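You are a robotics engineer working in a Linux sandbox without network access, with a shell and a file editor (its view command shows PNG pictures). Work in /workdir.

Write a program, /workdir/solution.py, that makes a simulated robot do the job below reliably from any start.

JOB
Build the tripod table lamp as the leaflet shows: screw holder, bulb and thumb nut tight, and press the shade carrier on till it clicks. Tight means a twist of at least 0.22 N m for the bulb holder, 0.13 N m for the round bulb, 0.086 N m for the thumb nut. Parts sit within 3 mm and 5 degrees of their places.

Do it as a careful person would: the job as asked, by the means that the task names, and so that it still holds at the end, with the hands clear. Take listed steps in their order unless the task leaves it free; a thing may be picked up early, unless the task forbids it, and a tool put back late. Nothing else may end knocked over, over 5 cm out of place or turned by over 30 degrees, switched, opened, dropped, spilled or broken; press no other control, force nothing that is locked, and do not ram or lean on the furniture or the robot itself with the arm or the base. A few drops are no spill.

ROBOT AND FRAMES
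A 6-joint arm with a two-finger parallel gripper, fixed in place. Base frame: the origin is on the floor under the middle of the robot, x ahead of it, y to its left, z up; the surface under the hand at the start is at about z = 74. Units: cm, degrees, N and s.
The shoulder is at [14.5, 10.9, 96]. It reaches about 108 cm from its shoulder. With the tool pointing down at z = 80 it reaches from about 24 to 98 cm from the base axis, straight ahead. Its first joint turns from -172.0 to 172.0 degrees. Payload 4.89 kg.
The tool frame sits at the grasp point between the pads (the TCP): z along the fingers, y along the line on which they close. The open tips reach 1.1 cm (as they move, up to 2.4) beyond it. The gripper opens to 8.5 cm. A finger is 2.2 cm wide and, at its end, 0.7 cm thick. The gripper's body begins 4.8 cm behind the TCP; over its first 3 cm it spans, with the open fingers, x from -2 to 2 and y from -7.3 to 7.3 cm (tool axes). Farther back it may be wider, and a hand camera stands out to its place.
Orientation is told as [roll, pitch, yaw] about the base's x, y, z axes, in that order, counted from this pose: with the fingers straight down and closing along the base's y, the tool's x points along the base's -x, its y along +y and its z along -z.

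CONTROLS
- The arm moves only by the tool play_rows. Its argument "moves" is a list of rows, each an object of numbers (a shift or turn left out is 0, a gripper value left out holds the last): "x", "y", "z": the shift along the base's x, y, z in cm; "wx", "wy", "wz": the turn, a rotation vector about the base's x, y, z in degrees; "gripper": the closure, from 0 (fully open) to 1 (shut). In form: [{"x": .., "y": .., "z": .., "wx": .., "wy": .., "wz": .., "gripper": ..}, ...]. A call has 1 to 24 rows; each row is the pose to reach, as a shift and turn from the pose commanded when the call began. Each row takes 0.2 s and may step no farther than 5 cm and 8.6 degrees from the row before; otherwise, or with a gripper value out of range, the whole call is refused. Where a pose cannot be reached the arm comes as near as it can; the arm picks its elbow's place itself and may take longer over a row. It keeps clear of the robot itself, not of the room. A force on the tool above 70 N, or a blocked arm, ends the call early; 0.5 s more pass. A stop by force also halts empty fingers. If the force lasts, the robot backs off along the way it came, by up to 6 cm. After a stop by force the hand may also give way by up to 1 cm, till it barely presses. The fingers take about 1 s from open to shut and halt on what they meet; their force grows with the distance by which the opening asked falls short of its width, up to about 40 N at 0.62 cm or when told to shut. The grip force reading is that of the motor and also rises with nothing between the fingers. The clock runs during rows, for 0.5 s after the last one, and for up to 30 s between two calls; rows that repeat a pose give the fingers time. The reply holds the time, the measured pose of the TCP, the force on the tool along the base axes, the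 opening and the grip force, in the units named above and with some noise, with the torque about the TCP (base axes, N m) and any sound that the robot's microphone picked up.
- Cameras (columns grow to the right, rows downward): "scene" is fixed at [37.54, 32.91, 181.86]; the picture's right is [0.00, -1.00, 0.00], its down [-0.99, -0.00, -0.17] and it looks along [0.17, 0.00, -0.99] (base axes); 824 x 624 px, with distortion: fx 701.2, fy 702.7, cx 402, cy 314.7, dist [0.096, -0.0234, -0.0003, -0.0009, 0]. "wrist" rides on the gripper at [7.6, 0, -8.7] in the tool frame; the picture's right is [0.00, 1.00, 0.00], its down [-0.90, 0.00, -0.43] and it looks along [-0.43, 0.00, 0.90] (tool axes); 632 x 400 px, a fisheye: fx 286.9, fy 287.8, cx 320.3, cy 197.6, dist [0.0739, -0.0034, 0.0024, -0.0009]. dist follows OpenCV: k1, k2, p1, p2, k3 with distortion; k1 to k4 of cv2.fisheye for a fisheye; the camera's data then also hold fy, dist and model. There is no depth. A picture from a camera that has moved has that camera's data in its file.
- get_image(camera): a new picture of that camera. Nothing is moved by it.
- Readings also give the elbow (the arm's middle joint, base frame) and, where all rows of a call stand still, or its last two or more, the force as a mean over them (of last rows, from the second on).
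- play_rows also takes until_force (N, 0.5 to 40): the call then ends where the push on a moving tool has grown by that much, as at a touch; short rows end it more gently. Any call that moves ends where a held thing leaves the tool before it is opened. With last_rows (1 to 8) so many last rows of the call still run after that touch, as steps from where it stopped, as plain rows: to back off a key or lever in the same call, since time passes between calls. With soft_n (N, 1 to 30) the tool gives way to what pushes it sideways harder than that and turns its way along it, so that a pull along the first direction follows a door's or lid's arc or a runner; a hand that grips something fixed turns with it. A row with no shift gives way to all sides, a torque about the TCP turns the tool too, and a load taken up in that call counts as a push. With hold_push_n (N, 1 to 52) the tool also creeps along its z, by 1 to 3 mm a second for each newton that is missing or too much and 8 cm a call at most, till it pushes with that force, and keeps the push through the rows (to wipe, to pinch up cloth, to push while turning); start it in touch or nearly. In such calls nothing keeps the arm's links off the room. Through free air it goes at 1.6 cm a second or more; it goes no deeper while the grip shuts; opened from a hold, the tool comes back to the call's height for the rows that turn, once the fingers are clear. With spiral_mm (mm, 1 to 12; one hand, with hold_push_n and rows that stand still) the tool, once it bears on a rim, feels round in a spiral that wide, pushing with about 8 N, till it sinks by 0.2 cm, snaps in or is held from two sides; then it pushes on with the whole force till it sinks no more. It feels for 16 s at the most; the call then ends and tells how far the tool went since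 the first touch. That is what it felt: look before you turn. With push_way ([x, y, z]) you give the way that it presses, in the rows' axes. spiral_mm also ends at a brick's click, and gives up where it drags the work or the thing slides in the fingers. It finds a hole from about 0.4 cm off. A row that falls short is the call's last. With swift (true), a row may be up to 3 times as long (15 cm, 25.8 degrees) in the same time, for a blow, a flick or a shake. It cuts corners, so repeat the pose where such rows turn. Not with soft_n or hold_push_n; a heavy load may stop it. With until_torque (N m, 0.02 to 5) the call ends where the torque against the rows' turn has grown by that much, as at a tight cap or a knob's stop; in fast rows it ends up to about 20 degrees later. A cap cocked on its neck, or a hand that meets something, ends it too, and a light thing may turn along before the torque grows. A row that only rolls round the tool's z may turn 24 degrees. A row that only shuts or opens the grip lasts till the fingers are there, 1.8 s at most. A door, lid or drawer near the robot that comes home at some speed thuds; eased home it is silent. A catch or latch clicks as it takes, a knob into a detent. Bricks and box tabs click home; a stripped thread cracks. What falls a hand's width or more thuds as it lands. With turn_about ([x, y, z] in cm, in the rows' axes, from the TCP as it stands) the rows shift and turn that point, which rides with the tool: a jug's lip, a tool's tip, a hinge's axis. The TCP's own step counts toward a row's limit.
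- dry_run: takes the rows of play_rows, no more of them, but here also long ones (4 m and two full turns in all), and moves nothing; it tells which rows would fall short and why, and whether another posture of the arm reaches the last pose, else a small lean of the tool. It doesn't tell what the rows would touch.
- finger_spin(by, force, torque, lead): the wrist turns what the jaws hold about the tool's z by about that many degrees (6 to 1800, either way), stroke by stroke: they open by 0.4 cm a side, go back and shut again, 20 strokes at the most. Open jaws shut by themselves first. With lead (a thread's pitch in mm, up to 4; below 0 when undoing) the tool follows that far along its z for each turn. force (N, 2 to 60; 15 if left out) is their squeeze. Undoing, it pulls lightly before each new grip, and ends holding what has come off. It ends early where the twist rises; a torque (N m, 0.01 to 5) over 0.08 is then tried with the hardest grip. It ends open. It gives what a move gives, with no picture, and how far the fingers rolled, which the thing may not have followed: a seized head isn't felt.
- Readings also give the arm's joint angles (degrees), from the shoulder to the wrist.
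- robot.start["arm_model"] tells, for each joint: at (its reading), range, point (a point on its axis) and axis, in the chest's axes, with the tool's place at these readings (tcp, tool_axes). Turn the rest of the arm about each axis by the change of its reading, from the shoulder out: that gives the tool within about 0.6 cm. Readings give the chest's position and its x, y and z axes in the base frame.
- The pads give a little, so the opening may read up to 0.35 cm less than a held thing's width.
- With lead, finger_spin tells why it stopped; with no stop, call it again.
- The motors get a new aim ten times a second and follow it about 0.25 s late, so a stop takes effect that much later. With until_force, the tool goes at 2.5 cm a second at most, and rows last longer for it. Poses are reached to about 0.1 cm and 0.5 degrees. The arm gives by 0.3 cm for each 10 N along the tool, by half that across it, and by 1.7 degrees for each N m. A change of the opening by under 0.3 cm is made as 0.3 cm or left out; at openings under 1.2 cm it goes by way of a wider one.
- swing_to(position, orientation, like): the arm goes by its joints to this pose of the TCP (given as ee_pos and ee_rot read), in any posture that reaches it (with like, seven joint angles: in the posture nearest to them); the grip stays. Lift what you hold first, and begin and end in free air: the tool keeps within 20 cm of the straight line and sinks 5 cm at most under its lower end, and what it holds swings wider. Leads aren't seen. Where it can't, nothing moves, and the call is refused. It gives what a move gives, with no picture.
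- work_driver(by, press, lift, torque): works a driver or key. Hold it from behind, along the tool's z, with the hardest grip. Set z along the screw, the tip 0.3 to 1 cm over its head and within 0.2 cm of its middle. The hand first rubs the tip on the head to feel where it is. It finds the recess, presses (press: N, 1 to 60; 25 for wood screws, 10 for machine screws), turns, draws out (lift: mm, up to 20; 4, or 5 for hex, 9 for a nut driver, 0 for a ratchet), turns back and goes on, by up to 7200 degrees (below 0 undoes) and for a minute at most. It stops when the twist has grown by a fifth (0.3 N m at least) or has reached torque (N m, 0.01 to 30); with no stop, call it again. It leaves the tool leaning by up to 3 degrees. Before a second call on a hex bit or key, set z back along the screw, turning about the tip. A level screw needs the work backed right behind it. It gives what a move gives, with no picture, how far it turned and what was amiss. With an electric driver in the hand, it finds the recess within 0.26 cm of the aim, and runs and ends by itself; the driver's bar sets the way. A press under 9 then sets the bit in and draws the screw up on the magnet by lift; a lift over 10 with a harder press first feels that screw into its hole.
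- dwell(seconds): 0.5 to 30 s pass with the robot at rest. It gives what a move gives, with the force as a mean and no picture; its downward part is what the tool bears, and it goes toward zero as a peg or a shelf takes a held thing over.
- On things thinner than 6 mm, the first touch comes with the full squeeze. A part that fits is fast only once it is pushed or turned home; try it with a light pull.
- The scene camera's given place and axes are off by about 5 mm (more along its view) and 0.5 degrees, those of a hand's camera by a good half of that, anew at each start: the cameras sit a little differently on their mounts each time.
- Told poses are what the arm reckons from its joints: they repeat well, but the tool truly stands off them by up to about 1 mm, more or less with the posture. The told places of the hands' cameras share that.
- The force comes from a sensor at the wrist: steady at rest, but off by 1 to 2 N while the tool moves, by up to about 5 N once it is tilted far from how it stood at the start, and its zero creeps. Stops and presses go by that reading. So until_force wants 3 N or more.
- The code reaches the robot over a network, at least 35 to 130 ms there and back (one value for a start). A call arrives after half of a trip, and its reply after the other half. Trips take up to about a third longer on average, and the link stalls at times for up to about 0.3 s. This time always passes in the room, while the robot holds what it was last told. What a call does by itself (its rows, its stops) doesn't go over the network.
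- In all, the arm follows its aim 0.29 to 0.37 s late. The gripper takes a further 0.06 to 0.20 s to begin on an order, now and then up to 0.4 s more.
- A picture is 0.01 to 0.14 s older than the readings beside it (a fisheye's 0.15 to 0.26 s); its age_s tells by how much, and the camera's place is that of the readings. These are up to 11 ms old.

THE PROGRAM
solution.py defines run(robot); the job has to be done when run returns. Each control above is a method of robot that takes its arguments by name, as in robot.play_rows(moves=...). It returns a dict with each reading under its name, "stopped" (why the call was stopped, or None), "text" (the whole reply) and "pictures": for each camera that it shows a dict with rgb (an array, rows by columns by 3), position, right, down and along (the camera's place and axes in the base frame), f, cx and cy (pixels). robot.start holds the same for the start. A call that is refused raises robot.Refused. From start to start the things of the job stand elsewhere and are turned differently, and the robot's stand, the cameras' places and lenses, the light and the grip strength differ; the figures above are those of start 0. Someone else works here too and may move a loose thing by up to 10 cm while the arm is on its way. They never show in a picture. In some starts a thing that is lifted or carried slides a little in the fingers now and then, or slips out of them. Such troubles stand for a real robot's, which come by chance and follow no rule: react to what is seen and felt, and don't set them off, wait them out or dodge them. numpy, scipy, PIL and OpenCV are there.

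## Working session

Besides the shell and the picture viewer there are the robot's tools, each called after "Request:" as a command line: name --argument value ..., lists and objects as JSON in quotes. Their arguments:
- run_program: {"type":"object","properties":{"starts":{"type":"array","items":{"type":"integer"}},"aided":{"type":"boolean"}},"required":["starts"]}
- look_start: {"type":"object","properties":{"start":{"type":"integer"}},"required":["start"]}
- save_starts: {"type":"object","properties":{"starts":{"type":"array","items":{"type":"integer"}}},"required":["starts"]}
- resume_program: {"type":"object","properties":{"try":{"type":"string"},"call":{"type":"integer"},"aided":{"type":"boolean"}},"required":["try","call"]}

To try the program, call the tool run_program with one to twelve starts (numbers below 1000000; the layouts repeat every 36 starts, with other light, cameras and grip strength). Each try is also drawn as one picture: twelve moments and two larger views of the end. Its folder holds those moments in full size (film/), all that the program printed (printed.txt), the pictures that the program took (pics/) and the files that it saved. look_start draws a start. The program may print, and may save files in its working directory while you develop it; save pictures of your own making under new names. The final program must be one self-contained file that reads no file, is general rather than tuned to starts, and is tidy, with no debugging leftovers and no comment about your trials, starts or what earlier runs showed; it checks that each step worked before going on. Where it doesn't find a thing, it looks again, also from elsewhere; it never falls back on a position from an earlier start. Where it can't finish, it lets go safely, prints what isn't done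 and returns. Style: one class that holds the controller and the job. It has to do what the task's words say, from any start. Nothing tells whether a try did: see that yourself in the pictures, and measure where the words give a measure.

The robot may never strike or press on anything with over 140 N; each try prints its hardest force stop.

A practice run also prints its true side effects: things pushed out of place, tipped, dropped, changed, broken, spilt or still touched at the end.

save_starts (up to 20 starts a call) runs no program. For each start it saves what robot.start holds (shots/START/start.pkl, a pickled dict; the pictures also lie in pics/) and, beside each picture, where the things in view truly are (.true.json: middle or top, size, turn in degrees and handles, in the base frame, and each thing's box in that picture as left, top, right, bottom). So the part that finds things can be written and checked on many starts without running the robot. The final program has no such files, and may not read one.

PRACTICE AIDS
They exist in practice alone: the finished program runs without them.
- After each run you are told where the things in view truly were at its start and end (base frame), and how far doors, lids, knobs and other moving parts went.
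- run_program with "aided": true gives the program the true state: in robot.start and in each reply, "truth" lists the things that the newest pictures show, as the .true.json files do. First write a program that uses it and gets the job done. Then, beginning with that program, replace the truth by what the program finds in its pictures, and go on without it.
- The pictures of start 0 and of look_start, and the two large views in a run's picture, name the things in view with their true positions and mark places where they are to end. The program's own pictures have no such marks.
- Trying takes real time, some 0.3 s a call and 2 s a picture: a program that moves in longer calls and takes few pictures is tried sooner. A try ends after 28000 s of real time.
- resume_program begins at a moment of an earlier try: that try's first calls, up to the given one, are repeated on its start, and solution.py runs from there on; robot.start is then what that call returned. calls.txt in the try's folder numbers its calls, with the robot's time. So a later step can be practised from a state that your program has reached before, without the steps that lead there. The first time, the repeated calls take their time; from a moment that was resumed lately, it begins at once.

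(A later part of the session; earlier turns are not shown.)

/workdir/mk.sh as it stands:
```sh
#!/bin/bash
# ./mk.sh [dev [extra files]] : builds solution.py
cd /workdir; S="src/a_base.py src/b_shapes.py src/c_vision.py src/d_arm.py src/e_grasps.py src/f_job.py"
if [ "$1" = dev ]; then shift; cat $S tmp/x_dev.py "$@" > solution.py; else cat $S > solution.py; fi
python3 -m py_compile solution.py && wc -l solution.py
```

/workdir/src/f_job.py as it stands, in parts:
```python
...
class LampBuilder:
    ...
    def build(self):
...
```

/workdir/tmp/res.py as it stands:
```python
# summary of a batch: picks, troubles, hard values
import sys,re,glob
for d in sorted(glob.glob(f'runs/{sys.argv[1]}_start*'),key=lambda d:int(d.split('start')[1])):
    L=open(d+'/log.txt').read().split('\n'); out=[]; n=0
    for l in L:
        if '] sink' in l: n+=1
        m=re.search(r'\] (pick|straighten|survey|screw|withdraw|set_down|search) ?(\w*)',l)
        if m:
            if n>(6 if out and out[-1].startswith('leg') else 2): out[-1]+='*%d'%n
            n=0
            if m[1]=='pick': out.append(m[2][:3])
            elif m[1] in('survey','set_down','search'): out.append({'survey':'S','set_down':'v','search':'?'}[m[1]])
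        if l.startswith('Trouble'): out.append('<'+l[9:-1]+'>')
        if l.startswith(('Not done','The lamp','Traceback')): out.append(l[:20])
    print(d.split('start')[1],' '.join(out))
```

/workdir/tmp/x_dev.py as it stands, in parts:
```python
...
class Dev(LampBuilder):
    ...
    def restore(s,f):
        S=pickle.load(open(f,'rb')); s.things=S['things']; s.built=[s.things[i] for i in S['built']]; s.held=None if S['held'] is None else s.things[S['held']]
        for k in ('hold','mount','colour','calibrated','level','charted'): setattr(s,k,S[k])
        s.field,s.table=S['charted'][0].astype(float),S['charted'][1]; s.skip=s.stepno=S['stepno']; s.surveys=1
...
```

```bash
cd /workdir && cat > tmp/x4.py <<'E'
def MAIN(d):
    d.restore('/workdir/runs/045_start2/ck_549.pkl'); d.build()
E
./mk.sh dev tmp/x4.py; cat src/c_vision.py | sed -n 1,460p
```

```text
2198 solution.py
# ---------------------------------------------------------------- pictures

FIELD_OF_VIEW = np.radians(62)
AREA = np.array([(-32.0, -52.0), (118.0, 112.0)])
LOWEST, TALLEST, LEAFLET_SLOPE = 7.5, 28.0, 1.85
GLIMPSED, SEEN, FOUND, SURE = 0.33, 0.42, 0.55, 0.72
CAMERA_PLACE, MOUNT_SLACK = np.array([7.6, 0, -8.7]), (0.5, 0.5, 0.5, 0.4, 0.4, 0.4)
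SLICE_CELL, SLICE_HEIGHTS = 0.4, (0.7, 1.3, 2.0, 2.7, 3.4, 5.1, 9.6)


def make_view(picture, tool, gap):
    u, _, v = np.linalg.svd(np.column_stack([picture[k] for k in ("right", "down", "along")]))
    return dict(rgb=np.asarray(picture["rgb"], np.uint8), told=frame(u @ v, picture["position"]), tool=tool, gap=gap,
                focal=np.array([picture["f"], picture["fy"]]), middle=np.array([picture["cx"], picture["cy"]]),
                bend=np.r_[np.array(picture["dist"])[::-1], 1.0])


def project(view, points):
    """Fisheye pixels of points in the base frame."""
    p = (points - view["pose"][:3, 3]) @ view["pose"][:3, :3]
    radius = np.maximum(np.hypot(p[..., 0], p[..., 1]), 1e-9)
    off_axis = np.arctan2(radius, p[..., 2])
    return p[..., :2] * (off_axis * np.polyval(view["bend"], off_axis ** 2) / radius)[..., None] * view["focal"] + view["middle"]


def sample(image, pixels, interpolation=cv2.INTER_LINEAR):
    """Values of an image at a 2-D array of pixels; zero outside it."""
    return cv2.remap(image, pixels.astype(np.float32), None, interpolation)


def blot(view, mask, spheres):
    """Clears the pixels of a mask that spheres cover."""
    local = apply(inverse(view["pose"]), spheres[:, :3])
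    ranges = np.linalg.norm(local, axis=1)
    ahead = (ranges > 1.3 * spheres[:, 3]) & (local[:, 2] > 0.2 * ranges)
    sizes = 1.15 * view["focal"][0] * np.arcsin(spheres[ahead, 3] / ranges[ahead])
    for pixel, size in zip(project(view, spheres[ahead, :3]), sizes):
        cv2.circle(mask, (int(pixel[0]), int(pixel[1])), int(size) + 2, 0, -1)
    return mask


def aim(view, mount, doubt=0.1):
    """Sets a view's camera pose from the mount's correction and masks the hand in it."""
    view["pose"] = view["told"] @ mount
    mask = np.zeros(view["rgb"].shape[:2], np.uint8)
    rim = view["focal"][0] * FIELD_OF_VIEW * np.polyval(view["bend"], FIELD_OF_VIEW ** 2)
    cv2.circle(mask, tuple(int(c) for c in view["middle"]), int(rim), 1, -1)
    mask[:3] = mask[-3:] = mask[:, :3] = mask[:, -3:] = 0
    hand = hand_spheres(round(view["gap"], 1))
    hand = hand[hand[:, 2] > -9]
    view["mask"] = blot(view, mask, np.c_[apply(view["tool"], hand[:, :3]), hand[:, 3] + doubt])


def table_colour(views, level):
    """The table's colour: what most of the surface within the arm's reach shows."""
    spots = np.array([[heading(b) * r + Z * level for b in range(0, 60)] for r in range(40, 80)])
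    colours = np.vstack([sample(v["rgb"], project(v, spots))[sample(v["mask"], project(v, spots)) > 0] for v in views]) * 1.0
    warmth = (colours[:, 0] - colours[:, 2]) / (colours.sum(1) + 30)
    return np.median(colours[warmth < np.percentile(warmth, 50)], axis=0)


def develop(view, table):
    """Adds the lightness and warmth channels, in which the table is neutral grey, and tells golden from red."""
    rgb = view["rgb"] / table.astype(np.float32)
    light, red = rgb.mean(2), rgb[..., 0] - rgb[..., 2]
    view["channels"] = np.dstack([light, red / np.sqrt(light + 0.08)])
    view["golden"] = cv2.GaussianBlur(rgb[..., 1] - rgb[..., 2] - 0.28 * red, None, 1.0) > 0


def outline_in(view, thing, others):
    """The part of a thing's contour that neither it, nor the hand, nor other things hide."""
    eye = view["pose"][:3, 3]
    local, tangents, weights = contour(thing, eye)
    points = apply(thing["pose"], local)
    seen = sample(view["mask"], project(view, points)[None], cv2.INTER_NEAREST)[0] > 0
    steps = np.r_[0.15, 0.3, np.arange(0.5, min(55, np.linalg.norm(centre(thing) - eye) + 8), 0.4)]
    rays = (points[seen, None] + unit(eye - points[seen])[:, None] * steps[:, None]).reshape(-1, 3)
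    limits = np.tile(np.minimum(0.03 * steps, 0.1) - 0.05, seen.sum())
    hidden = part_distance(thing, rays, 0.05) < limits
    sight = unit(eye - centre(thing))
    for other in others:
        reach = sum(np.linalg.norm(part_box(t["kind"])[1]) for t in (thing, other))
        if other is not thing and np.linalg.norm(np.cross(centre(other) - centre(thing), sight)) < reach:
            hidden |= part_distance(other, rays, 0.15) < 0.15
    seen[seen] = ~hidden.reshape(-1, len(steps)).any(1)
    return local[seen], tangents[seen], weights[seen]


def find_edges(view, pixels, normals, weights, reach):
    """Offset and strength of the best edge across each contour point, within `reach` pixels."""
    steps = np.arange(-np.ceil(reach) - 1.5, np.ceil(reach) + 1.6, 0.5)
    lines = pixels[:, None] + normals[:, None] * steps[:, None]
    along = (normals[:, ::-1] * [1, -1])[:, None]
    profile = sum(sample(view["channels"], lines + k * along, cv2.INTER_CUBIC) for k in (-1, 0, 1)) / 3
    slope = 2 * np.linalg.norm(ndimage.gaussian_filter1d(profile, 1.4, axis=1, order=1) * weights[:, None], axis=2)
    peaks = (slope[:, 1:-1] >= slope[:, 2:]) & (slope[:, 1:-1] >= slope[:, :-2])
    merit = np.minimum(slope[:, 1:-1], 0.2) * peaks * np.exp(-(steps[1:-1] / reach) ** 2)
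    best, rows = merit.argmax(1) + 1, np.arange(len(pixels))
    a, b, c = (slope[rows, best + k] for k in (-1, 0, 1))
    offsets = steps[best] + 0.5 * np.clip(0.5 * (a - c) / np.minimum(a - 2 * b + c, -1e-9), -1, 1)
    return offsets, np.clip((b - 0.015) / 0.06, 0, 1) * (merit.max(1) > 0)


def compare(view, pose, outline, reach):
    """Contour points, how their edge offsets change as they move, the offsets and their strengths."""
    local, tangents, weights = outline
    points = apply(pose, local)
    pixels = project(view, points)
    rates = np.stack([project(view, points + 0.01 * axis) - pixels for axis in (X, Y, Z)], -1) / 0.01
    normals = unit(np.einsum("nij,nj->ni", rates, tangents @ pose[:3, :3].T))[:, ::-1] * [1, -1]
    slopes = np.einsum("ni,nij->nj", normals, rates)
    reach = max(1.8, reach * np.median(np.linalg.norm(slopes, axis=1)))
    return (points, slopes, *find_edges(view, pixels, normals, weights, reach), reach)


def motion_rates(about, points, slopes):
    """Change of the edge offsets with shifts along and turns about a frame's axes."""
    return np.c_[slopes @ about[:3, :3], np.radians(np.cross(points - about[:3, 3], slopes) @ about[:3, :3])]


def adjust(group, views, about, slack, reaches, others=(), camera=(0,) * 6):
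    """Moves a rigid group of things, and the camera on its mount, until contours lie on edges.

    The group may shift along and turn about the axes of the frame `about` by about `slack` (cm, degrees),
    the camera by about `camera`. Returns the correction to the mount.
    """
    slack, state = np.r_[slack, camera], np.zeros(12)
    starts, cameras = [thing["pose"] for thing in group], [view["pose"] for view in views]
    for stage, reach in enumerate(reaches):
        if stage % 3 == 0:
            outlines = [(thing, view, outline_in(view, thing, others)) for thing in group for view in views]
        blocks = []
        for thing, view, outline in outlines:
            if len(outline[0]) >= 5:
                points, slopes, offsets, strengths, pixels = compare(view, thing["pose"], outline, reach)
                rates = np.c_[motion_rates(about, points, slopes), -motion_rates(view["pose"], points, slopes)]
                trust = strengths * min(1, 25 / len(points)) / 0.3 ** 2
                blocks.append(np.c_[rates * slack, offsets, trust, np.full(len(points), max(0.45, pixels / 4))])
        if not blocks:
            break
        table = np.vstack(blocks)
        rates, (offsets, trust, scale), change = table[:, :-3], table[:, -3:].T, 0 * state
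        for _ in range(6):
            weighted = rates.T * trust / (1 + ((rates @ change - offsets) / scale) ** 2)
            change = np.linalg.solve(weighted @ rates + np.eye(12), weighted @ offsets - state)
        state += change
        for thing, start in zip(group, starts):
            thing["pose"] = about @ twist((state * slack)[:6]) @ inverse(about) @ start
        for view, pose in zip(views, cameras):
            view["pose"] = pose @ twist((state * slack)[6:])
    return twist((state * slack)[6:])


def agreement(thing, view, others=()):
    """Share of a thing's visible contour that lies on edges in a view, and the number of its points."""
    outline = outline_in(view, thing, others)
    if len(outline[0]) < 8:
        return 0.0, 0
    _, slopes, offsets, strengths, _ = compare(view, thing["pose"], outline, 0.12)
    tolerance = np.maximum(0.9, 0.1 * np.linalg.norm(slopes, axis=1))
    return float(np.mean(strengths * np.exp(-(offsets / tolerance) ** 2))), len(offsets)


def score(group, views, others=()):
    """Share of all the things' contour points in all the views that lie on edges."""
    shares, counts = np.array([agreement(thing, view, others) for thing in group for view in views] + [(0, 4)]).T
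    return float(shares @ counts / counts.sum())


def best_views(thing, views, most):
    """The nearest views that show a thing's middle."""
    spot = centre(thing)
    showing = [v for v in views if sample(v["mask"], project(v, spot)[None, None], cv2.INTER_NEAREST).any()]
    return sorted(showing, key=lambda v: np.linalg.norm(v["pose"][:3, 3] - spot))[:most]


def resting_slack(thing, shift=1.0, level=0.0):
    """Frame and slack for fitting a thing that rests on the table, or askew on something else."""
    pose, kind = thing["pose"], thing["kind"]
    if thing.get("askew"):
        return frame(pos=centre(thing)), (shift, shift, shift / 2, 6 * shift, 6 * shift, 10)
    if kind != "leg" and abs(pose[2, 2]) < 0.9:
        axes = turn(Z, bearing(pose[:3, 2]))
        return frame(axes, centre(thing)), (shift, shift, 0.1, 8 * (kind in ("carrier", "shade")), 2, 10)
    return frame(pos=centre(thing)), (shift, shift, level, 0, 0, 10 * (kind in ("foot", "leg", "carrier", "shade")))


def grid(cell, height):
    xs, ys = (np.arange(low, high, cell) for low, high in AREA.T)
    return np.stack([*np.meshgrid(xs, ys, indexing="ij"), np.full((len(xs), len(ys)), height)], -1).astype(np.float32)


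def tones(view):
    """How warm, how white and how blue each pixel is, from 0 to 1."""
    light, warmth = cv2.split(view["channels"])
    warm = cv2.GaussianBlur(warmth * np.sqrt(light + 0.08) / (light + 0.15), None, 0.7)
    around = cv2.medianBlur(np.clip(light * 110, 0, 255).astype(np.uint8), 71) / np.float32(110)
    white = np.clip((light / (around + 0.02) - 1.0) / 0.25, 0, 1) * np.clip((0.3 - abs(warm)) / 0.1, 0, 1)
    return np.dstack([np.clip((warm - 0.2) / 0.3, 0, 1) * view["golden"], white, np.clip((-warm - 0.15) / 0.25, 0, 1)])


def colour_slices(views, level):
    """For each height, how well all views agree that a cell is warm, white or blue."""
    grids = [grid(SLICE_CELL, level + height) for height in SLICE_HEIGHTS]
    totals = np.zeros((len(grids), *grids[0].shape[:2], 4), np.float32)
    for view in views:
        image = np.dstack([np.log(0.1 + 0.9 * tones(view)), np.ones(view["mask"].shape, np.float32)]) * view["mask"][..., None]
        for total, cells in zip(totals, grids):
            total += sample(image, project(view, cells))
    return np.exp((totals[..., :3] - 1) / (totals[..., 3:] + 0.43))


def template(kind, rest):
    """For each slice that cuts a resting part, a mask that counts its inside up and its surroundings down."""
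    surface = SHAPES[kind][0][1]
    pieces = [piece for piece in SHAPES[kind] if piece[1] == surface]
    middle = centre(part(kind, rest)) * [1, 1, 0]
    n = int((max(part_box(kind)[1]) + 2.5) / SLICE_CELL)
    cells = np.mgrid[-n:n + 1, -n:n + 1, 0:1].reshape(3, -1).T * SLICE_CELL + middle
    d = np.array([shape_distance(pieces, apply(inverse(rest), cells + Z * h)) for h in SLICE_HEIGHTS])
    inside = (d < 0.15).reshape(len(d), 2 * n + 1, -1)
    around = ((d > 0.6) & (d < 1.6)).reshape(inside.shape) & inside.any((1, 2))[:, None, None]
    masks = (inside / inside.sum() - around / around.sum()).astype(np.float32)
    return {i: mask for i, mask in enumerate(masks) if mask.any()}


def proposals(kind, slices, level, count, upsets=()):
    """Likely resting poses of a kind of part, best first."""
    tone = {WHITE: 1, BLUE: 2}.get(SHAPES[kind][0][1], 0)
    planes = [np.ascontiguousarray(s[..., tone]) for s in slices]
    found = []
    for rest, period in [*RESTS[kind], *upsets]:
        masks = template(kind, rest)
        best, yaws = np.zeros_like(planes[0]), np.zeros_like(planes[0])
        for yaw in range(0, max(period, 1), 9 if kind in ("leg", "carrier", "shade") else 15):
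            fit = 0
            for i, mask in masks.items():
                spin = cv2.getRotationMatrix2D((len(mask) // 2,) * 2, yaw, 1)
                fit = fit + cv2.filter2D(planes[i], -1, cv2.warpAffine(mask, spin, mask.shape))
            yaws[fit > best], best = yaw, np.maximum(best, fit)
        for i, j in np.argwhere((best == ndimage.maximum_filter(best, 11)) & (best > 0.05)):
            found.append((best[i, j], resting(kind, rest, yaws[i, j], [*(AREA[0] + SLICE_CELL * np.array([i, j])), level])))
    return [thing for _, thing in sorted(found, key=lambda f: -f[0])[:count]]


def face_sockets(foot, views):
    """Turns the foot's frame till its sockets lie on the dark holes."""
    spots = apply(foot["pose"], [[heading(a + b) * SOCKET_RADIUS + Z * FOOT_TOP for a in range(120)] for b in (0, 120, 240)])
    light = sum(np.where(sample(v["mask"], project(v, spots)), sample(v["channels"], project(v, spots))[..., 0], 1) for v in views)
    foot["pose"] = foot["pose"] @ frame(turn(Z, ndimage.gaussian_filter1d(light.sum(0), 4, mode="wrap").argmin()))


def overlaps(a, b, share=0.2):
    """Whether two things would have to share much of their room."""
    if {a["kind"], b["kind"]} == {"bulb", "stand"} and not lies(a) and not lies(b):
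        return False
    return max((part_distance(t, placed_spheres(u)[:, :3], 0.2) < 0.2).mean() for t, u in ((a, b), (b, a))) > share


def lookalikes(thing):
    """Other resting poses that show nearly the same outline."""
    kind, pose = thing["kind"], thing["pose"]
    if kind == "leg":
        along = unit([LEG_OFFSET, 0, -LEG_KINK])
        return [pose @ frame(turn(along, flip), along * slide) for flip in (0, 180) for slide in (-0.9, 0, 0.9)]
    if kind == "bulb" and lies(thing):
        globe = frame(pos=apply(pose, Z * GLOBE_HEIGHT))
        return [globe @ frame(turn(Z, yaw)) @ inverse(globe) @ pose for yaw in range(30, 360, 30)]
    if kind == "carrier" and lies(thing):
        return [pose @ frame(turn(Z, roll)) for roll in (28, -28)]
    period = {"carrier": 180, "shade": 120}.get(kind, 0)
    return [pose @ frame(turn(Z, yaw)) for yaw in range(15, period, 15)]


def bulb_in(stand):
    return part("bulb", shifted(stand["pose"], STAND_FLOOR * Z))


def tried(thing, views, known):
    """Fits a proposed part to the views that show it best; returns its score and the part."""
    near = best_views(thing, views, 5)
    if len(near) < 2:
        return 0.0, thing
    if thing["kind"] == "foot":
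        face_sockets(thing, near)
    if thing["kind"] == "stand":
        known = known + [bulb_in(thing)]
    adjust([thing], near, *resting_slack(thing), (0.7, 0.5, 0.35, 0.25, 0.15), known)
    return score([thing], near, known), thing


def detect(kind, count, views, slices, level, known):
    """Finds up to `count` loose parts of a kind, each checked by its outline in several views."""
    found, least = [], FOUND if SHAPES[kind][0][1] == WHITE else SEEN
    stood = [bulb_in(t) for t in known if (kind, t["kind"]) == ("bulb", "stand")]
    for thing in stood + proposals(kind, slices, level, 30):
        sure = [t for merit, t in found if merit > SURE]
        if len(sure) < count and not any(overlaps(thing, t) for t in known + sure):
            found.append(tried(thing, views, known))
    chosen = []
    for merit, thing in sorted(found, key=lambda f: -f[0]):
        if merit > 0.7 * least and len(chosen) < count and not any(overlaps(thing, t) for t in known + chosen):
            rivals = [tried(part(kind, pose), views, known) for pose in lookalikes(thing)]
            merit, thing = max([(merit, thing)] + rivals, key=lambda f: f[0])
            chosen += [thing] * (merit > least)
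    return chosen


def suspects(kind, views, slices, level, known):
    """The few likeliest places, apart from each other, of a part that may lie any way up."""
    guesses = proposals(kind, slices, level, 60, UPSETS.get(kind, ()))
    trials = [tried(thing, views, known) for thing in guesses if not any(overlaps(thing, other, 0.6) for other in known)]
    chosen = []
    for merit, thing in sorted(trials, key=lambda trial: -trial[0]):
        if merit > 0.22 and all(np.linalg.norm(centre(thing) - centre(other)) > 4 for other in chosen):
            chosen.append(thing)
    return chosen[:4]


def propped(thing, level):
    """Ways in which a part may lie askew, with one side or all of it on something low."""
    kind, middle = thing["kind"], centre(thing)
    along = thing["pose"][:3, :3] @ [-0.37 * (kind == "leg"), 0, 1]
    for tilt, side in itertools.product((9, 18), (0, 180) if kind == "leg" else (0, 90, 180, 270)):
        pose = frame(turn(heading(bearing(along) + 90 + side), tilt), middle) @ shifted(thing["pose"], -middle)
        yield dict(part(kind, shifted(pose, (level - placed_spheres(part(kind, pose))[:, 2].min()) * Z)), askew=True)
    for height in (2 * LEG_THICK, FOOT_TOP):
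        yield dict(part(kind, shifted(thing["pose"], height * Z)), askew=True)


def hole_evidence(thing, views):
    """Above zero if a part's holes show dark where they face the camera, below zero if they don't."""
    contrasts = []
    for (piece, _, ring), view in itertools.product(SHAPES[thing["kind"]], views):
        middle = ring.mean(0)
        if piece == "mark" and unit(apply(inverse(thing["pose"]), view["pose"][:3, 3]) - middle)[2] * np.sign(middle[2] - 0.1) > 0.35:
            rings = apply(thing["pose"], [middle + size * (ring - middle) for size in (0.4, 1.8)])
            inside, outside = sample(view["channels"], project(view, rings))[..., 0].mean(1)
            contrasts.append(0.85 - inside / max(outside, 0.05))
    return 0.25 * np.clip(np.mean(contrasts or [0]), -0.5, 0.5)


def identify(guess, views, known, level):
    """The way of lying, at about a guess's place, that suits the views best: its score and the part."""
    kind, spot = guess["kind"], [*centre(guess)[:2], level]
    things = [resting(kind, rest, yaw, spot) for rest, period in RESTS[kind] + UPSETS.get(kind, [])
              for yaw in range(0, max(period, 1), 15 if kind in ("leg", "carrier", "shade") else 30)]
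    trials = sorted((tried(thing, views, known) for thing in [guess] + things), key=lambda trial: -trial[0])
    trials += [tried(part(kind, pose), views, known) for pose in lookalikes(trials[0][1])]
    if max(merit for merit, _ in trials) < SURE:
        askew = [tried(thing, views, known) for _, flat in trials[:5] for thing in propped(flat, level)]
        trials += [(merit - 0.08, thing) for merit, thing in askew]
    return max(((merit + hole_evidence(thing, views), thing) for merit, thing in trials
                if not any(overlaps(thing, other) for other in known)), key=lambda trial: trial[0], default=(0, guess))


def bare_table(view):
    """Pixels that show bare table: wide, smooth, grey regions."""
    smooth = cv2.GaussianBlur(view["channels"], None, 1.5) * np.float32([1, 0.7])
    slope = np.sqrt((cv2.Sobel(smooth, -1, 1, 0) ** 2 + cv2.Sobel(smooth, -1, 0, 1) ** 2).sum(2)) / 8
    plain = (slope < 0.019) & (abs(smooth[..., 1]) < 0.1) & (smooth[..., 0] > 0.35) & (view["mask"] > 0)
    plain = cv2.morphologyEx(plain.astype(np.uint8), cv2.MORPH_OPEN, np.ones((3, 3), np.uint8))
    _, labels, stats, _ = cv2.connectedComponentsWithStats(plain, connectivity=4)
    wide = np.flatnonzero(stats[:, cv2.CC_STAT_AREA] > 2500)
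    bare = np.isin(labels, wide[wide > 0]).astype(np.uint8)
    return cv2.morphologyEx(cv2.dilate(bare, np.ones((3, 3), np.uint8)), cv2.MORPH_CLOSE, np.ones((5, 5), np.uint8))


def hull(mask):
    corners = cv2.convexHull(np.argwhere(mask)[:, ::-1].astype(np.int32))
    return cv2.fillConvexPoly(np.zeros(mask.shape, np.uint8), corners, 1) > 0


def rectangle(mask):
    corners = cv2.boxPoints(cv2.minAreaRect(np.argwhere(mask)[:, ::-1].astype(np.int32)))
    return cv2.fillConvexPoly(np.zeros(mask.shape, np.uint8), corners.round().astype(np.int32), 1) > 0


def pieces_of(mask, least):
    """A mask without its connected pieces of less than `least` cells."""
    labels, _ = ndimage.label(mask)
    return mask & (np.bincount(labels.ravel())[labels] >= least)


def distances_to(thing, spots):
    """Distances of spots from a thing, as seen from above."""
    return KDTree(placed_spheres(thing)[:, :2]).query(spots[..., :2])[0]


def lean_back(heights, base):
    """Lowers the front of leaflets: tall things that lean away from a long, straight edge facing the robot."""
    labels, _ = ndimage.label(pieces_of(heights > 0.5 * TALLEST, 200))
    for label in range(1, labels.max() + 1):
        cells = np.argwhere(labels == label) + AREA[0] - base[:2]
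        edges = []
        for back in bearing(cells.mean(0)) + np.arange(-60, 60.0):
            depths = cells @ heading(back)[:2]
            fronts = np.arange(depths.min(), depths.max(), 0.25)
            before, at, behind = (np.searchsorted(np.sort(depths), fronts + k) for k in (-2, 0, 2))
            lengths = (behind - 2 * at + before) / 2
            edges.append((lengths.max(), depths - fronts[lengths.argmax()]))
        length, depths = max(edges, key=lambda edge: edge[0])
        if length > 27:
            slope = np.where(depths > -1.5, np.maximum(2.0, LEAFLET_SLOPE * (depths + 1)), TALLEST)
            heights[labels == label] = np.minimum(heights[labels == label], slope)


def obstacle_heights(views, known, level, base):
    """Heights of all that isn't a known part, and where the table is bare, in cells of 1 cm.

    A spot is free down to the lowest line of sight that passes over it to bare table. Beyond the
    table's outline and the robot's own surroundings stand walls.
    """
    ground = grid(1.0, level)
    votes = []
    for view in views:
        usable = view["mask"].copy()
        for thing in known:
            blot(view, usable, placed_spheres(thing) + [0, 0, 0, 0.4])
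        votes.append(sample(np.dstack([bare_table(view) * usable, usable]).astype(np.float32), project(view, ground)))
    bare, seen = sum(votes).transpose(2, 0, 1)
    table = pieces_of(bare > 0.45 * np.maximum(seen, 1), 1000)
    if not table.any():
        raise RuntimeError("no table in sight")
    ranges = np.linalg.norm(ground[..., :2] - base[:2], axis=-1)
    outline = hull(table | ndimage.binary_erosion(rectangle(table)) & (ranges > 75))
    for thing in known:
        under = distances_to(thing, ground) < 2.2
        table |= ndimage.binary_fill_holes(under) & outline
    blocked = pieces_of(ndimage.binary_opening(outline & ~table & ((seen > 0.5) | (ranges > 42)), np.ones((2, 2))), 7)
    heights = np.where(blocked, TALLEST, 0.0)
    for height in np.arange(LOWEST, TALLEST, 2.0):
        for view, vote in zip(views, votes):
            eye = view["pose"][:3, 3]
            ends = eye[:2] + (ground[..., :2] - eye[:2]) * (eye[2] - level) / max(eye[2] - level - height, 1)
            through = sample(vote[..., 0] * table, (ends - AREA[0])[..., ::-1]) > 0.9
            heights[through] = np.minimum(heights[through], height)
    lean_back(heights, base)
    heights[~hull(outline | (ranges < 38))] = np.inf
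    return heights, outline & ~blocked


def distance_field(heights):
    """Signed distance from the obstacles, in cells of 1 cm above the table."""
    free = heights[..., None] <= np.arange(50)
    return np.where(free, ndimage.distance_transform_edt(free), 1 - ndimage.distance_transform_edt(~free)) - 0.6
```

Request:
resume_program --try "045_start2" --call 549 --aided true

```text
start 2: the program ran to its end; ended at 1446 s after 140 calls; force stops 0; side effects: none; picture: runs/046_start2/film.png
truly, at the start (base frame, cm): lamp foot middle [61.4, 37.3, 82.1], turned 172.0 degrees; lamp leg middle [71.0, 19.5, 74.7], turned -88.0 degrees; lamp leg middle [69.5, 9.4, 74.7], turned -89.0 degrees; lamp leg middle [74.5, 1.5, 74.7], turned -87.0 degrees; lamp hub middle [74.7, 34.8, 75.0], turned -98.0 degrees; drum shade middle [62.8, 59.1, 79.3], turned 168.0 degrees; bulb holder middle [58.7, 18.1, 75.8], turned -105.0 degrees; round bulb middle [46.9, 1.9, 75.5], turned -154.0 degrees; shade carrier middle [46.2, 21.2, 75.8], turned -171.0 degrees; thumb nut middle [43.2, 48.2, 75.2], turned 19.0 degrees; block letter middle [62.0, -15.5, 77.4], turned -90.0 degrees; block letter middle [53.0, -15.5, 77.4], turned -90.0 degrees; block letter middle [53.0, -23.5, 77.4], turned -90.0 degrees; block letter middle [62.0, -23.5, 77.4], turned -90.0 degrees; block letter middle [62.0, -7.5, 77.4], turned -90.0 degrees; block letter middle [53.0, -7.5, 77.4], turned -90.0 degrees
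truly, at the end (base frame, cm): lamp foot middle [61.4, 37.4, 82.1], turned 106.0 degrees; lamp leg middle [59.0, 39.8, 81.6], turned -44.0 degrees; lamp leg middle [60.5, 34.1, 81.6], turned -103.0 degrees; drum shade middle [61.4, 37.5, 95.3], turned -17.0 degrees; bulb holder middle [61.4, 37.4, 90.8], turned -137.0 degrees; round bulb middle [61.4, 37.4, 94.4], turned 104.0 degrees; shade carrier middle [61.4, 37.4, 95.4], turned -17.0 degrees; thumb nut middle [61.4, 37.4, 101.8], turned -147.0 degrees
The lamp is built.
real 275 s cpu 14 s mem 122 MB
```

```bash
cd /workdir && tail -60 runs/046_start2/log.txt | cut -c1-200; grep -n "shade\|carrier\|foot" runs/045_start2/printed.txt | head; cat tmp/tr.py
```

```text
[0 1103s] fit nut
  [0 1103s] insert nut
    [0 1103s] pick nut [43. 48. 74.] cost 0.00 q [ 40.  34. 105. 140.  90.  -0.]
    [3 1108s] refit nut ['0'] OK 0.87 moved [ 0.01 -0.    0.    0.    0.    0.  ] err [-0.16  0.09  0.  ] tilt 0.0/0
    [9 1117s] held gap 2.64 F [0.5, 0.7, -1.2]
    [13 1123s] refit foot ['1'] OK 0.71 moved [-0.   -0.06 -0.09  0.    0.   -0.  ] err [-0.17 -0.    0.06] tilt 0.0/0 yaw -3.9
    [13 1123s] refit shade ['1'] OK 0.93 moved [-0.05 -0.05 -0.   -0.25  0.27  0.08] err [-0.2   0.07  0.02] tilt 0.1/0 yaw -0.2
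    [13 1123s] hold nut 1 0.63 -> 0.78 (36) in tool [ 0.05  0.09 -0.08 -0.   -0.    0.  ] err [-0.13  0.    0.05] tilt 0.5/1
    [19 1136s] sink 2.02 of 3.24 True z 101.43 calls 3 F [0.7, 0.5, 0.7]
    [22 1138s] refit foot ['2'] OK 0.77 moved [ 0.03  0.02  0.    0.    0.   -0.  ] err [-0.14  0.02  0.07] tilt 0.0/0 yaw -3.9
    [22 1138s] refit shade ['2'] OK 0.93 moved [-0.02 -0.02  0.   -0.01  0.06  0.06] err [-0.18  0.08  0.03] tilt 0.1/0 yaw -0.1
    [22 1138s] tip rise -0.01 2 0.72 -> 0.75 (38) moved [ 0.   -0.02  0.01] err [-0.12 -0.02  0.05] tilt 0.4/0
    [25 1143s] sink 0.67 of 1.50 True z 101.28 calls 2 F [0.1, 0.9, 0.2]
  [29 1148s] centre [-0.05  0.05  0.02  0.    0.    0.  ]
  [29 1148s] screw nut
      [30] finger_spin {'fingers rolled': 1060.0, 'strokes': 7} gap 4.04
      [31] finger_spin {'fingers rolled': 900.0, 'strokes': 6} gap 3.96
      [32] finger_spin {'stopped': 'the twist at the wrist rose to the torque asked for', 'fingers rolled': 205.0, 'strokes': 4} gap 3.96
    [32 1311s] tighten nut
      [41 1322s] twist -0.034 q6 -60 F [0.3, 0.2, -0.3]
      [51 1333s] twist 0.040 q6 -40 F [-0.7, -0.2, 8.0]
      [56 1338s] twist 0.055 q6 -35 F [-0.3, 0.1, 7.7]
      [61 1344s] twist 0.072 q6 -30 F [-0.4, -0.5, 7.5]
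      [66 1349s] twist 0.088 q6 -25 F [-0.6, -0.2, 7.8]
      [71 1354s] twist 0.090 q6 -20 F [-0.6, -0.4, 8.3]
      [76 1359s] twist 0.090 q6 -15 F [-0.5, -0.1, 5.7]
      [81 1364s] twist 0.103 q6 -10 F [-0.5, -0.6, 6.1]
      [86 1370s] twist 0.102 q6 -5 F [-0.3, 0.1, 6.3]
      [91 1375s] twist 0.107 q6 -0 F [-0.6, -0.8, 5.8]
      [96 1380s] twist 0.100 q6 4 F [-0.7, 0.4, 6.3]
      [101 1385s] twist 0.113 q6 10 F [-1.0, 0.1, 6.3]
      [106 1390s] twist 0.113 q6 15 F [-0.2, 0.1, 6.4]
      [111 1396s] twist 0.115 q6 20 F [-0.2, -0.4, 6.5]
      [116 1401s] twist 0.120 q6 25 F [-0.1, -0.6, 6.7]
    [116 1401s] line_up nut
      [118 1402s] find_turn shade True 0.94 [ -0.     0.08  -0.03  -0.1   -0.04 -47.55] err [-0.08  0.06 -0.  ] tilt 0.1/0 yaw 0.3
      [126 1416s] twist -0.030 q6 -60 F [0.1, 0.9, 0.0]
      [131 1425s] find_turn shade True 0.93 [ 0.03  0.01 -0.01  0.06  0.02 25.61] err [-0.15  0.08 -0.01] tilt 0.1/0 yaw 0.4
      [134 1432s] find_turn shade True 0.93 [0.01 0.07 0.01 0.   0.   1.3 ] err [-0.14  0.05 -0.  ] tilt 0.1/0 yaw -0.1
      [137 1437s] find_turn shade True 0.90 [ 0.01 -0.02 -0.01  0.    0.    0.71] err [-0.13  0.02 -0.01] tilt 0.1/0 yaw -0.1
[139 1444s] withdraw
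The lamp is built.
real 275 s cpu 14 s mem 122 MB
# truth history of a kind: tr.py RUN START name
import pickle,sys,numpy as np
S=pickle.load(open(f'runs/{sys.argv[1]}_start{sys.argv[2]}/shots.pkl','rb')); last=[]
for p in S:
    for u in p['truth']:
        if sys.argv[3] in u['name'] and not any(np.linalg.norm(np.array(u['centre'])-c)<.25 for c in last):
            last.append(u['centre']); print(p['name'],p['call'],u['centre'],u['yaw'],u['tilt'])
```

```bash
cd /workdir && ./mk.sh dev
```

```text
2196 solution.py
```

Request:
run_program --starts '[14,16,17,18,19,21,25,26]' --aided true

```text
start 14: the program ran to its end; ended at 1871 s after 835 calls; force stops 0; side effects: none; picture: runs/047_start14/film.png
truly, at the start (base frame, cm): lamp foot middle [36.3, 73.7, 82.1], turned 126.0 degrees; lamp leg middle [40.1, 58.0, 74.7], turned -42.0 degrees; lamp leg middle [54.1, 61.7, 74.7], turned -45.0 degrees; lamp leg middle [56.6, 53.8, 74.7], turned -44.0 degrees; lamp hub middle [28.7, 52.6, 75.0], turned 140.0 degrees; drum shade middle [18.4, 96.8, 79.3], turned -38.0 degrees; bulb holder middle [65.5, 50.8, 75.8], turned -26.0 degrees; round bulb middle [34.8, 39.5, 75.5], turned -34.0 degrees; shade carrier middle [19.6, 58.6, 75.8], turned 125.0 degrees; thumb nut middle [15.7, 76.9, 75.2], turned -55.0 degrees
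truly, at the end (base frame, cm): lamp foot middle [42.0, 68.1, 82.1], turned 34.0 degrees; lamp leg middle [43.9, 65.3, 81.6], turned 124.0 degrees; lamp leg middle [38.6, 68.0, 81.6], turned 6.0 degrees; lamp hub middle [42.1, 68.1, 88.0], turned 140.0 degrees; drum shade middle [42.0, 68.2, 95.2], turned 156.0 degrees; bulb holder middle [42.0, 68.1, 90.8], turned -32.0 degrees; round bulb middle [42.0, 68.1, 94.4], turned 32.0 degrees; shade carrier middle [42.0, 68.1, 95.4], turned 34.0 degrees; thumb nut middle [42.0, 68.1, 101.7], turned 108.0 degrees; bulb stand middle [49.9, 43.5, 75.0], turned -45.0 degrees; block letter middle [53.4, 35.7, 77.4], turned -45.0 degrees
Trouble: the leg isn't where it was.
The lamp is built.
real 1060 s cpu 90 s mem 291 MB

start 16: the program ran to its end; ended at 2804 s after 1143 calls; force stops 0; side effects: none; picture: runs/047_start16/film.png
truly, at the start (base frame, cm): lamp foot middle [24.1, 73.8, 82.1], turned -44.0 degrees; lamp leg middle [30.3, 60.3, 74.7], turned -30.0 degrees; lamp leg middle [45.4, 60.5, 74.7], turned -43.0 degrees; lamp leg middle [54.1, 54.7, 74.7], turned -41.0 degrees; lamp hub middle [13.0, 62.0, 75.0], turned -88.0 degrees; drum shade middle [14.8, 99.6, 79.3], turned -118.0 degrees; bulb holder middle [31.4, 43.5, 75.8], turned 116.0 degrees; round bulb middle [35.6, 52.6, 75.5], turned 80.0 degrees; shade carrier middle [0.4, 83.5, 75.8], turned -149.0 degrees; thumb nut middle [2.1, 65.2, 75.2], turned -14.0 degrees
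truly, at the end (base frame, cm): lamp foot middle [26.0, 72.1, 82.1], turned 158.0 degrees; lamp leg middle [22.7, 71.7, 81.6], turned -172.0 degrees; lamp leg middle [28.1, 69.4, 81.6], turned 129.0 degrees; lamp hub middle [26.1, 72.2, 88.0], turned -103.0 degrees; drum shade middle [14.8, 99.6, 79.3], turned -118.0 degrees; bulb holder middle [26.0, 72.1, 90.8], turned 110.0 degrees; round bulb middle [26.0, 72.1, 94.4], turned 170.0 degrees; shade carrier middle [-4.3, 89.9, 75.8], turned -60.0 degrees; thumb nut middle [2.1, 65.2, 75.2], turned -14.0 degrees
Trouble: the carrier isn't where it was.
Trouble: the carrier can't be reached.
Trouble: the carrier can't be reached.
Trouble: the carrier can't be reached.
Trouble: the carrier can't be reached.
Trouble: the carrier can't be reached.
Trouble: the carrier can't be reached.
Trouble: the carrier can't be reached.
Trouble: the carrier can't be reached.
Trouble: the carrier can't be reached.
Trouble: the carrier can't be reached.
Trouble: the carrier can't be reached.
Not done: carrier, shade, nut.
real 1467 s cpu 410 s mem 510 MB

start 17: the program ran to its end; ended at 1695 s after 794 calls; force stops 0; side effects: none; picture: runs/047_start17/film.png
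truly, at the start (base frame, cm): lamp foot middle [28.0, 70.9, 82.1], turned -129.0 degrees; lamp leg middle [43.1, 63.2, 74.7], turned -51.0 degrees; lamp leg middle [53.4, 56.5, 74.7], turned -60.0 degrees; lamp leg middle [59.9, 48.3, 74.7], turned -57.0 degrees; lamp hub middle [31.6, 55.3, 75.0], turned -21.0 degrees; drum shade middle [18.2, 93.0, 79.3], turned 72.0 degrees; bulb holder middle [40.5, 45.5, 75.8], turned 56.0 degrees; round bulb middle [32.0, 36.9, 75.5], turned -3.0 degrees; shade carrier middle [19.5, 49.2, 75.8], turned -107.0 degrees; thumb nut middle [20.8, 60.5, 75.2], turned 168.0 degrees
truly, at the end (base frame, cm): lamp foot middle [35.2, 67.2, 82.1], turned 168.0 degrees; lamp leg middle [37.6, 64.9, 81.6], turned 140.0 degrees; lamp leg middle [31.9, 66.1, 81.6], turned 19.0 degrees; lamp hub middle [35.1, 67.3, 88.0], turned -6.0 degrees; drum shade middle [35.1, 67.2, 95.2], turned -69.0 degrees; bulb holder middle [35.2, 67.2, 90.8], turned 25.0 degrees; round bulb middle [35.2, 67.2, 94.4], turned 51.0 degrees; shade carrier middle [35.2, 67.2, 95.4], turned 51.0 degrees; thumb nut middle [35.2, 67.2, 101.7], turned 87.0 degrees
Trouble: the foot isn't where it was seen.
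The lamp is built.
real 921 s cpu 60 s mem 295 MB

start 18: the program ran to its end; ended at 1546 s after 721 calls; force stops 0; side effects: none; picture: runs/047_start18/film.png
truly, at the start (base frame, cm): lamp foot middle [33.8, 69.2, 82.1], turned -38.0 degrees; lamp leg middle [45.7, 59.2, 74.7], turned -64.0 degrees; lamp leg middle [53.7, 53.7, 74.7], turned -45.0 degrees; lamp leg middle [59.0, 48.4, 74.7], turned -45.0 degrees; lamp hub middle [27.8, 53.9, 75.0], turned 79.0 degrees; drum shade middle [13.3, 84.4, 79.3], turned -108.0 degrees; bulb holder middle [31.2, 36.2, 75.8], turned 133.0 degrees; round bulb middle [64.7, 44.3, 75.5], turned 7.0 degrees; shade carrier middle [17.8, 59.1, 75.8], turned -25.0 degrees; thumb nut middle [5.7, 54.8, 75.2], turned -166.0 degrees
truly, at the end (base frame, cm): lamp foot middle [32.0, 70.0, 82.1], turned 161.0 degrees; lamp leg middle [34.2, 67.5, 81.6], turned -48.0 degrees; lamp leg middle [28.7, 69.4, 81.6], turned -168.0 degrees; lamp hub middle [32.0, 70.0, 88.0], turned 79.0 degrees; drum shade middle [32.0, 70.1, 95.3], turned 163.0 degrees; bulb holder middle [32.0, 70.0, 90.8], turned 96.0 degrees; round bulb middle [32.0, 70.0, 94.4], turned 41.0 degrees; shade carrier middle [32.1, 70.0, 95.4], turned 100.0 degrees; thumb nut middle [32.2, 70.1, 101.8], turned -3.0 degrees
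The lamp is built.
real 926 s cpu 56 s mem 291 MB

start 19: the program ran to its end; ended at 1504 s after 724 calls; force stops 0; side effects: none; picture: runs/047_start19/film.png
truly, at the start (base frame, cm): lamp foot middle [67.8, 14.9, 82.1], turned -177.0 degrees; lamp leg middle [71.0, 2.5, 74.7], turned -90.0 degrees; lamp leg middle [72.0, -5.3, 74.7], turned -87.0 degrees; lamp leg middle [74.1, -16.6, 74.7], turned -94.0 degrees; lamp hub middle [44.8, -0.3, 75.0], turned -43.0 degrees; drum shade middle [74.1, 49.6, 79.3], turned -24.0 degrees; bulb holder middle [50.8, 22.5, 75.8], turned 156.0 degrees; round bulb middle [38.9, -11.0, 75.5], turned 131.0 degrees; shade carrier middle [49.9, 36.4, 75.8], turned -106.0 degrees; thumb nut middle [39.8, 28.8, 75.2], turned -7.0 degrees; block letter middle [53.0, -22.5, 77.4], turned -90.0 degrees; block letter middle [53.0, -30.5, 77.4], turned -90.0 degrees; block letter middle [53.0, -38.5, 77.4], turned -90.0 degrees; block letter middle [62.0, -22.5, 77.4], turned -90.0 degrees; block letter middle [62.0, -30.5, 77.4], turned -90.0 degrees; bulb stand middle [56.0, -14.5, 75.0], turned -90.0 degrees
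truly, at the end (base frame, cm): lamp foot middle [66.0, 16.1, 82.1], turned -119.0 degrees; lamp leg middle [63.1, 17.8, 81.6], turned 151.0 degrees; drum shade middle [66.0, 16.1, 95.2], turned 121.0 degrees; bulb holder middle [66.0, 16.1, 90.8], turned 93.0 degrees; round bulb middle [66.0, 16.1, 94.4], turned 153.0 degrees; shade carrier middle [66.0, 16.1, 95.4], turned -59.0 degrees; thumb nut middle [66.0, 16.1, 101.7], turned 180.0 degrees
The lamp is built.
real 864 s cpu 50 s mem 265 MB

start 21: the program ran to its end; ended at 2419 s after 1116 calls; force stops 0; side effects: none; picture: runs/047_start21/film.png
truly, at the start (base frame, cm): lamp foot middle [65.3, 22.0, 82.1], turned 0.0 degrees; lamp leg middle [61.4, 7.6, 74.7], turned -97.0 degrees; lamp leg middle [70.0, -2.3, 74.7], turned -75.0 degrees; lamp leg middle [73.4, -14.0, 74.7], turned -85.0 degrees; lamp hub middle [49.4, 27.6, 75.0], turned -104.0 degrees; drum shade middle [68.3, 42.4, 79.3], turned 5.0 degrees; bulb holder middle [48.6, 2.7, 75.8], turned 74.0 degrees; round bulb middle [48.5, 14.8, 75.5], turned -139.0 degrees; shade carrier middle [49.6, 50.2, 75.8], turned 70.0 degrees; thumb nut middle [42.0, 34.2, 75.2], turned 176.0 degrees; block letter middle [53.0, -22.5, 77.4], turned -90.0 degrees; bulb stand middle [56.0, -14.5, 75.0], turned -90.0 degrees; block letter middle [62.0, -22.5, 77.4], turned -90.0 degrees; block letter middle [53.0, -30.5, 77.4], turned -90.0 degrees; block letter middle [62.0, -30.5, 77.4], turned -90.0 degrees; block letter middle [53.0, -38.5, 77.4], turned -90.0 degrees
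truly, at the end (base frame, cm): lamp foot middle [67.9, 22.3, 82.1], turned 97.0 degrees; lamp leg middle [66.4, 19.2, 81.6], turned -112.0 degrees; lamp leg middle [65.9, 25.0, 81.6], turned -53.0 degrees; lamp hub middle [67.9, 22.4, 88.0], turned -124.0 degrees; drum shade middle [67.8, 22.3, 95.3], turned -142.0 degrees; bulb holder middle [67.9, 22.3, 90.8], turned 56.0 degrees; round bulb middle [67.9, 22.3, 94.4], turned 156.0 degrees; shade carrier middle [67.9, 22.3, 95.4], turned -23.0 degrees; thumb nut middle [67.8, 22.3, 101.8], turned 3.0 degrees
Trouble: the leg isn't where it was.
Trouble: the leg doesn't go on.
Trouble: the leg doesn't go on.
Trouble: the leg doesn't go on.
The lamp is built.
real 1237 s cpu 101 s mem 320 MB

start 25: the program ran to its end; ended at 2448 s after 1149 calls; force stops 0; side effects: none; picture: runs/047_start25/film.png
truly, at the start (base frame, cm): lamp foot middle [16.8, 63.4, 82.1], turned -5.0 degrees; lamp leg middle [45.7, 64.8, 74.7], turned -48.0 degrees; lamp leg middle [54.9, 63.0, 74.7], turned -44.0 degrees; lamp leg middle [63.4, 53.6, 74.7], turned -61.0 degrees; lamp hub middle [44.9, 76.2, 75.0], turned -177.0 degrees; drum shade middle [21.9, 99.6, 79.3], turned -48.0 degrees; bulb holder middle [36.0, 33.5, 75.8], turned 5.0 degrees; round bulb middle [38.0, 55.1, 75.5], turned 128.0 degrees; shade carrier middle [36.9, 71.8, 75.8], turned -136.0 degrees; thumb nut middle [34.2, 87.4, 75.2], turned -50.0 degrees
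truly, at the end (base frame, cm): lamp foot middle [10.0, 57.9, 82.1], turned -70.0 degrees; lamp leg middle [6.8, 56.8, 81.6], turned 21.0 degrees; lamp leg middle [10.6, 61.2, 81.6], turned 80.0 degrees; lamp leg middle [12.5, 55.7, 81.6], turned 140.0 degrees; lamp hub middle [10.1, 57.9, 88.0], turned -164.0 degrees; drum shade middle [10.0, 57.9, 95.3], turned 169.0 degrees; bulb holder middle [10.0, 57.9, 90.8], turned -7.0 degrees; round bulb middle [10.0, 57.9, 94.4], turned 168.0 degrees; shade carrier middle [9.9, 57.9, 95.4], turned 49.0 degrees; thumb nut middle [9.9, 57.9, 101.8], turned 52.0 degrees
Trouble: the leg isn't where it was.
Trouble: the foot doesn't come to stand right.
Trouble: the foot doesn't come to stand right.
Trouble: the nut slipped out of the fingers.
The lamp is built.
real 1319 s cpu 152 s mem 371 MB

start 26: the program ran to its end; ended at 1722 s after 804 calls; force stops 0; side effects: none; picture: runs/047_start26/film.png
truly, at the start (base frame, cm): lamp foot middle [62.0, 23.5, 82.1], turned -90.0 degrees; lamp leg middle [66.6, 9.7, 74.7], turned -101.0 degrees; lamp leg middle [72.4, 0.5, 74.7], turned -82.0 degrees; lamp leg middle [70.3, -8.6, 74.7], turned -77.0 degrees; lamp hub middle [48.2, 11.2, 75.0], turned -107.0 degrees; drum shade middle [66.2, 50.5, 79.3], turned 77.0 degrees; bulb holder middle [35.6, 13.9, 75.8], turned -84.0 degrees; round bulb middle [55.1, -0.2, 75.5], turned 5.0 degrees; shade carrier middle [75.0, 30.2, 75.8], turned 93.0 degrees; thumb nut middle [67.1, 33.3, 75.2], turned 32.0 degrees
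truly, at the end (base frame, cm): lamp foot middle [66.0, 1.9, 82.1], turned -131.0 degrees; lamp leg middle [63.5, 4.2, 81.6], turned -40.0 degrees; drum shade middle [66.1, 1.9, 95.2], turned -128.0 degrees; bulb holder middle [66.0, 1.9, 90.8], turned -154.0 degrees; round bulb middle [66.0, 1.9, 94.4], turned 69.0 degrees; shade carrier middle [66.0, 1.9, 95.4], turned -8.0 degrees; thumb nut middle [66.0, 1.9, 101.7], turned -169.0 degrees; bulb stand middle [56.0, -9.5, 75.0], turned -90.0 degrees; block letter middle [53.0, -17.5, 77.4], turned -90.0 degrees; block letter middle [62.0, -17.5, 77.4], turned -90.0 degrees; block letter middle [53.0, -25.5, 77.4], turned -90.0 degrees; block letter middle [62.0, -25.5, 77.4], turned -90.0 degrees
The lamp is built.
real 979 s cpu 66 s mem 266 MB
```

```bash
cd /workdir && python3 tmp/res.py 047; python3 tmp/tr.py 047 16 carrier; grep -n "fit carrier" runs/047_start16/log.txt | head -3; ls runs/047_start16/ck*
```

```text
14 S leg <the leg isn't where it was> S ? leg foo leg foo leg bul*3 foo foo hub hol bul car sha nut The lamp is built.
16 S leg foo leg foo leg bul*3 foo hub hol bul car <the carrier isn't where it was> S ? car v <the carrier can't be reached> S ? <the carrier can't be reached> S ? <the carrier can't be reached> S ? <the carrier can't be reached> S ? <the carrier can't be reached> S ? <the carrier can't be reached> S ? <the carrier can't be reached> S ? <the carrier can't be reached> S ? <the carrier can't be reached> S ? <the carrier can't be reached> S ? <the carrier can't be reached> Not done: carrier, s
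17 S <the foot isn't where it was seen> S leg leg foo leg bul foo hub hol bul car sha nut The lamp is built.
18 S leg foo leg foo leg bul hub hol bul car sha nut The lamp is built.
19 S foo leg leg foo leg bul hub hol bul car sha nut The lamp is built.
21 S leg <the leg isn't where it was> S ? leg foo leg v <the leg doesn't go on> S ? leg v <the leg doesn't go on> S ? leg foo leg*17 v <the leg doesn't go on> S ? leg bul*3 hub hol bul car sha nut The lamp is built.
25 S leg <the leg isn't where it was> S ? leg leg foo leg bul*3 sha v nut v foo foo foo <the foot doesn't come to stand right> S foo foo foo <the foot doesn't come to stand right> S hub hol bul car sha nut v <the nut slipped out of the fingers> S ? nut v nut v nut The lamp is built.
26 S leg foo leg leg v foo leg hol v bul*3 car v foo hub hol bul car sha nut The lamp is built.
0 3 [0.4, 83.5, 75.8] -149.0 101
52 498 [-3.9, 89.5, 75.8] -150.0 101
71 569 [-4.0, 89.4, 79.7] -61.0 100
72 577 [-4.3, 89.9, 75.8] -60.0 101
151:[494 1044s] fit carrier
154:    [498 1050s] refit carrier ['52'] NO 0.03 moved [0. 0. 0. 0. 0. 0.] err [ 4.16 -6.07 -0.02] tilt 101.3/101
174:[555 1189s] fit carrier
runs/047_start16/ck_0.pkl
runs/047_start16/ck_108.pkl
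runs/047_start16/ck_169.pkl
runs/047_start16/ck_230.pkl
runs/047_start16/ck_287.pkl
runs/047_start16/ck_359.pkl
runs/047_start16/ck_419.pkl
runs/047_start16/ck_494.pkl
runs/047_start16/ck_67.pkl
```

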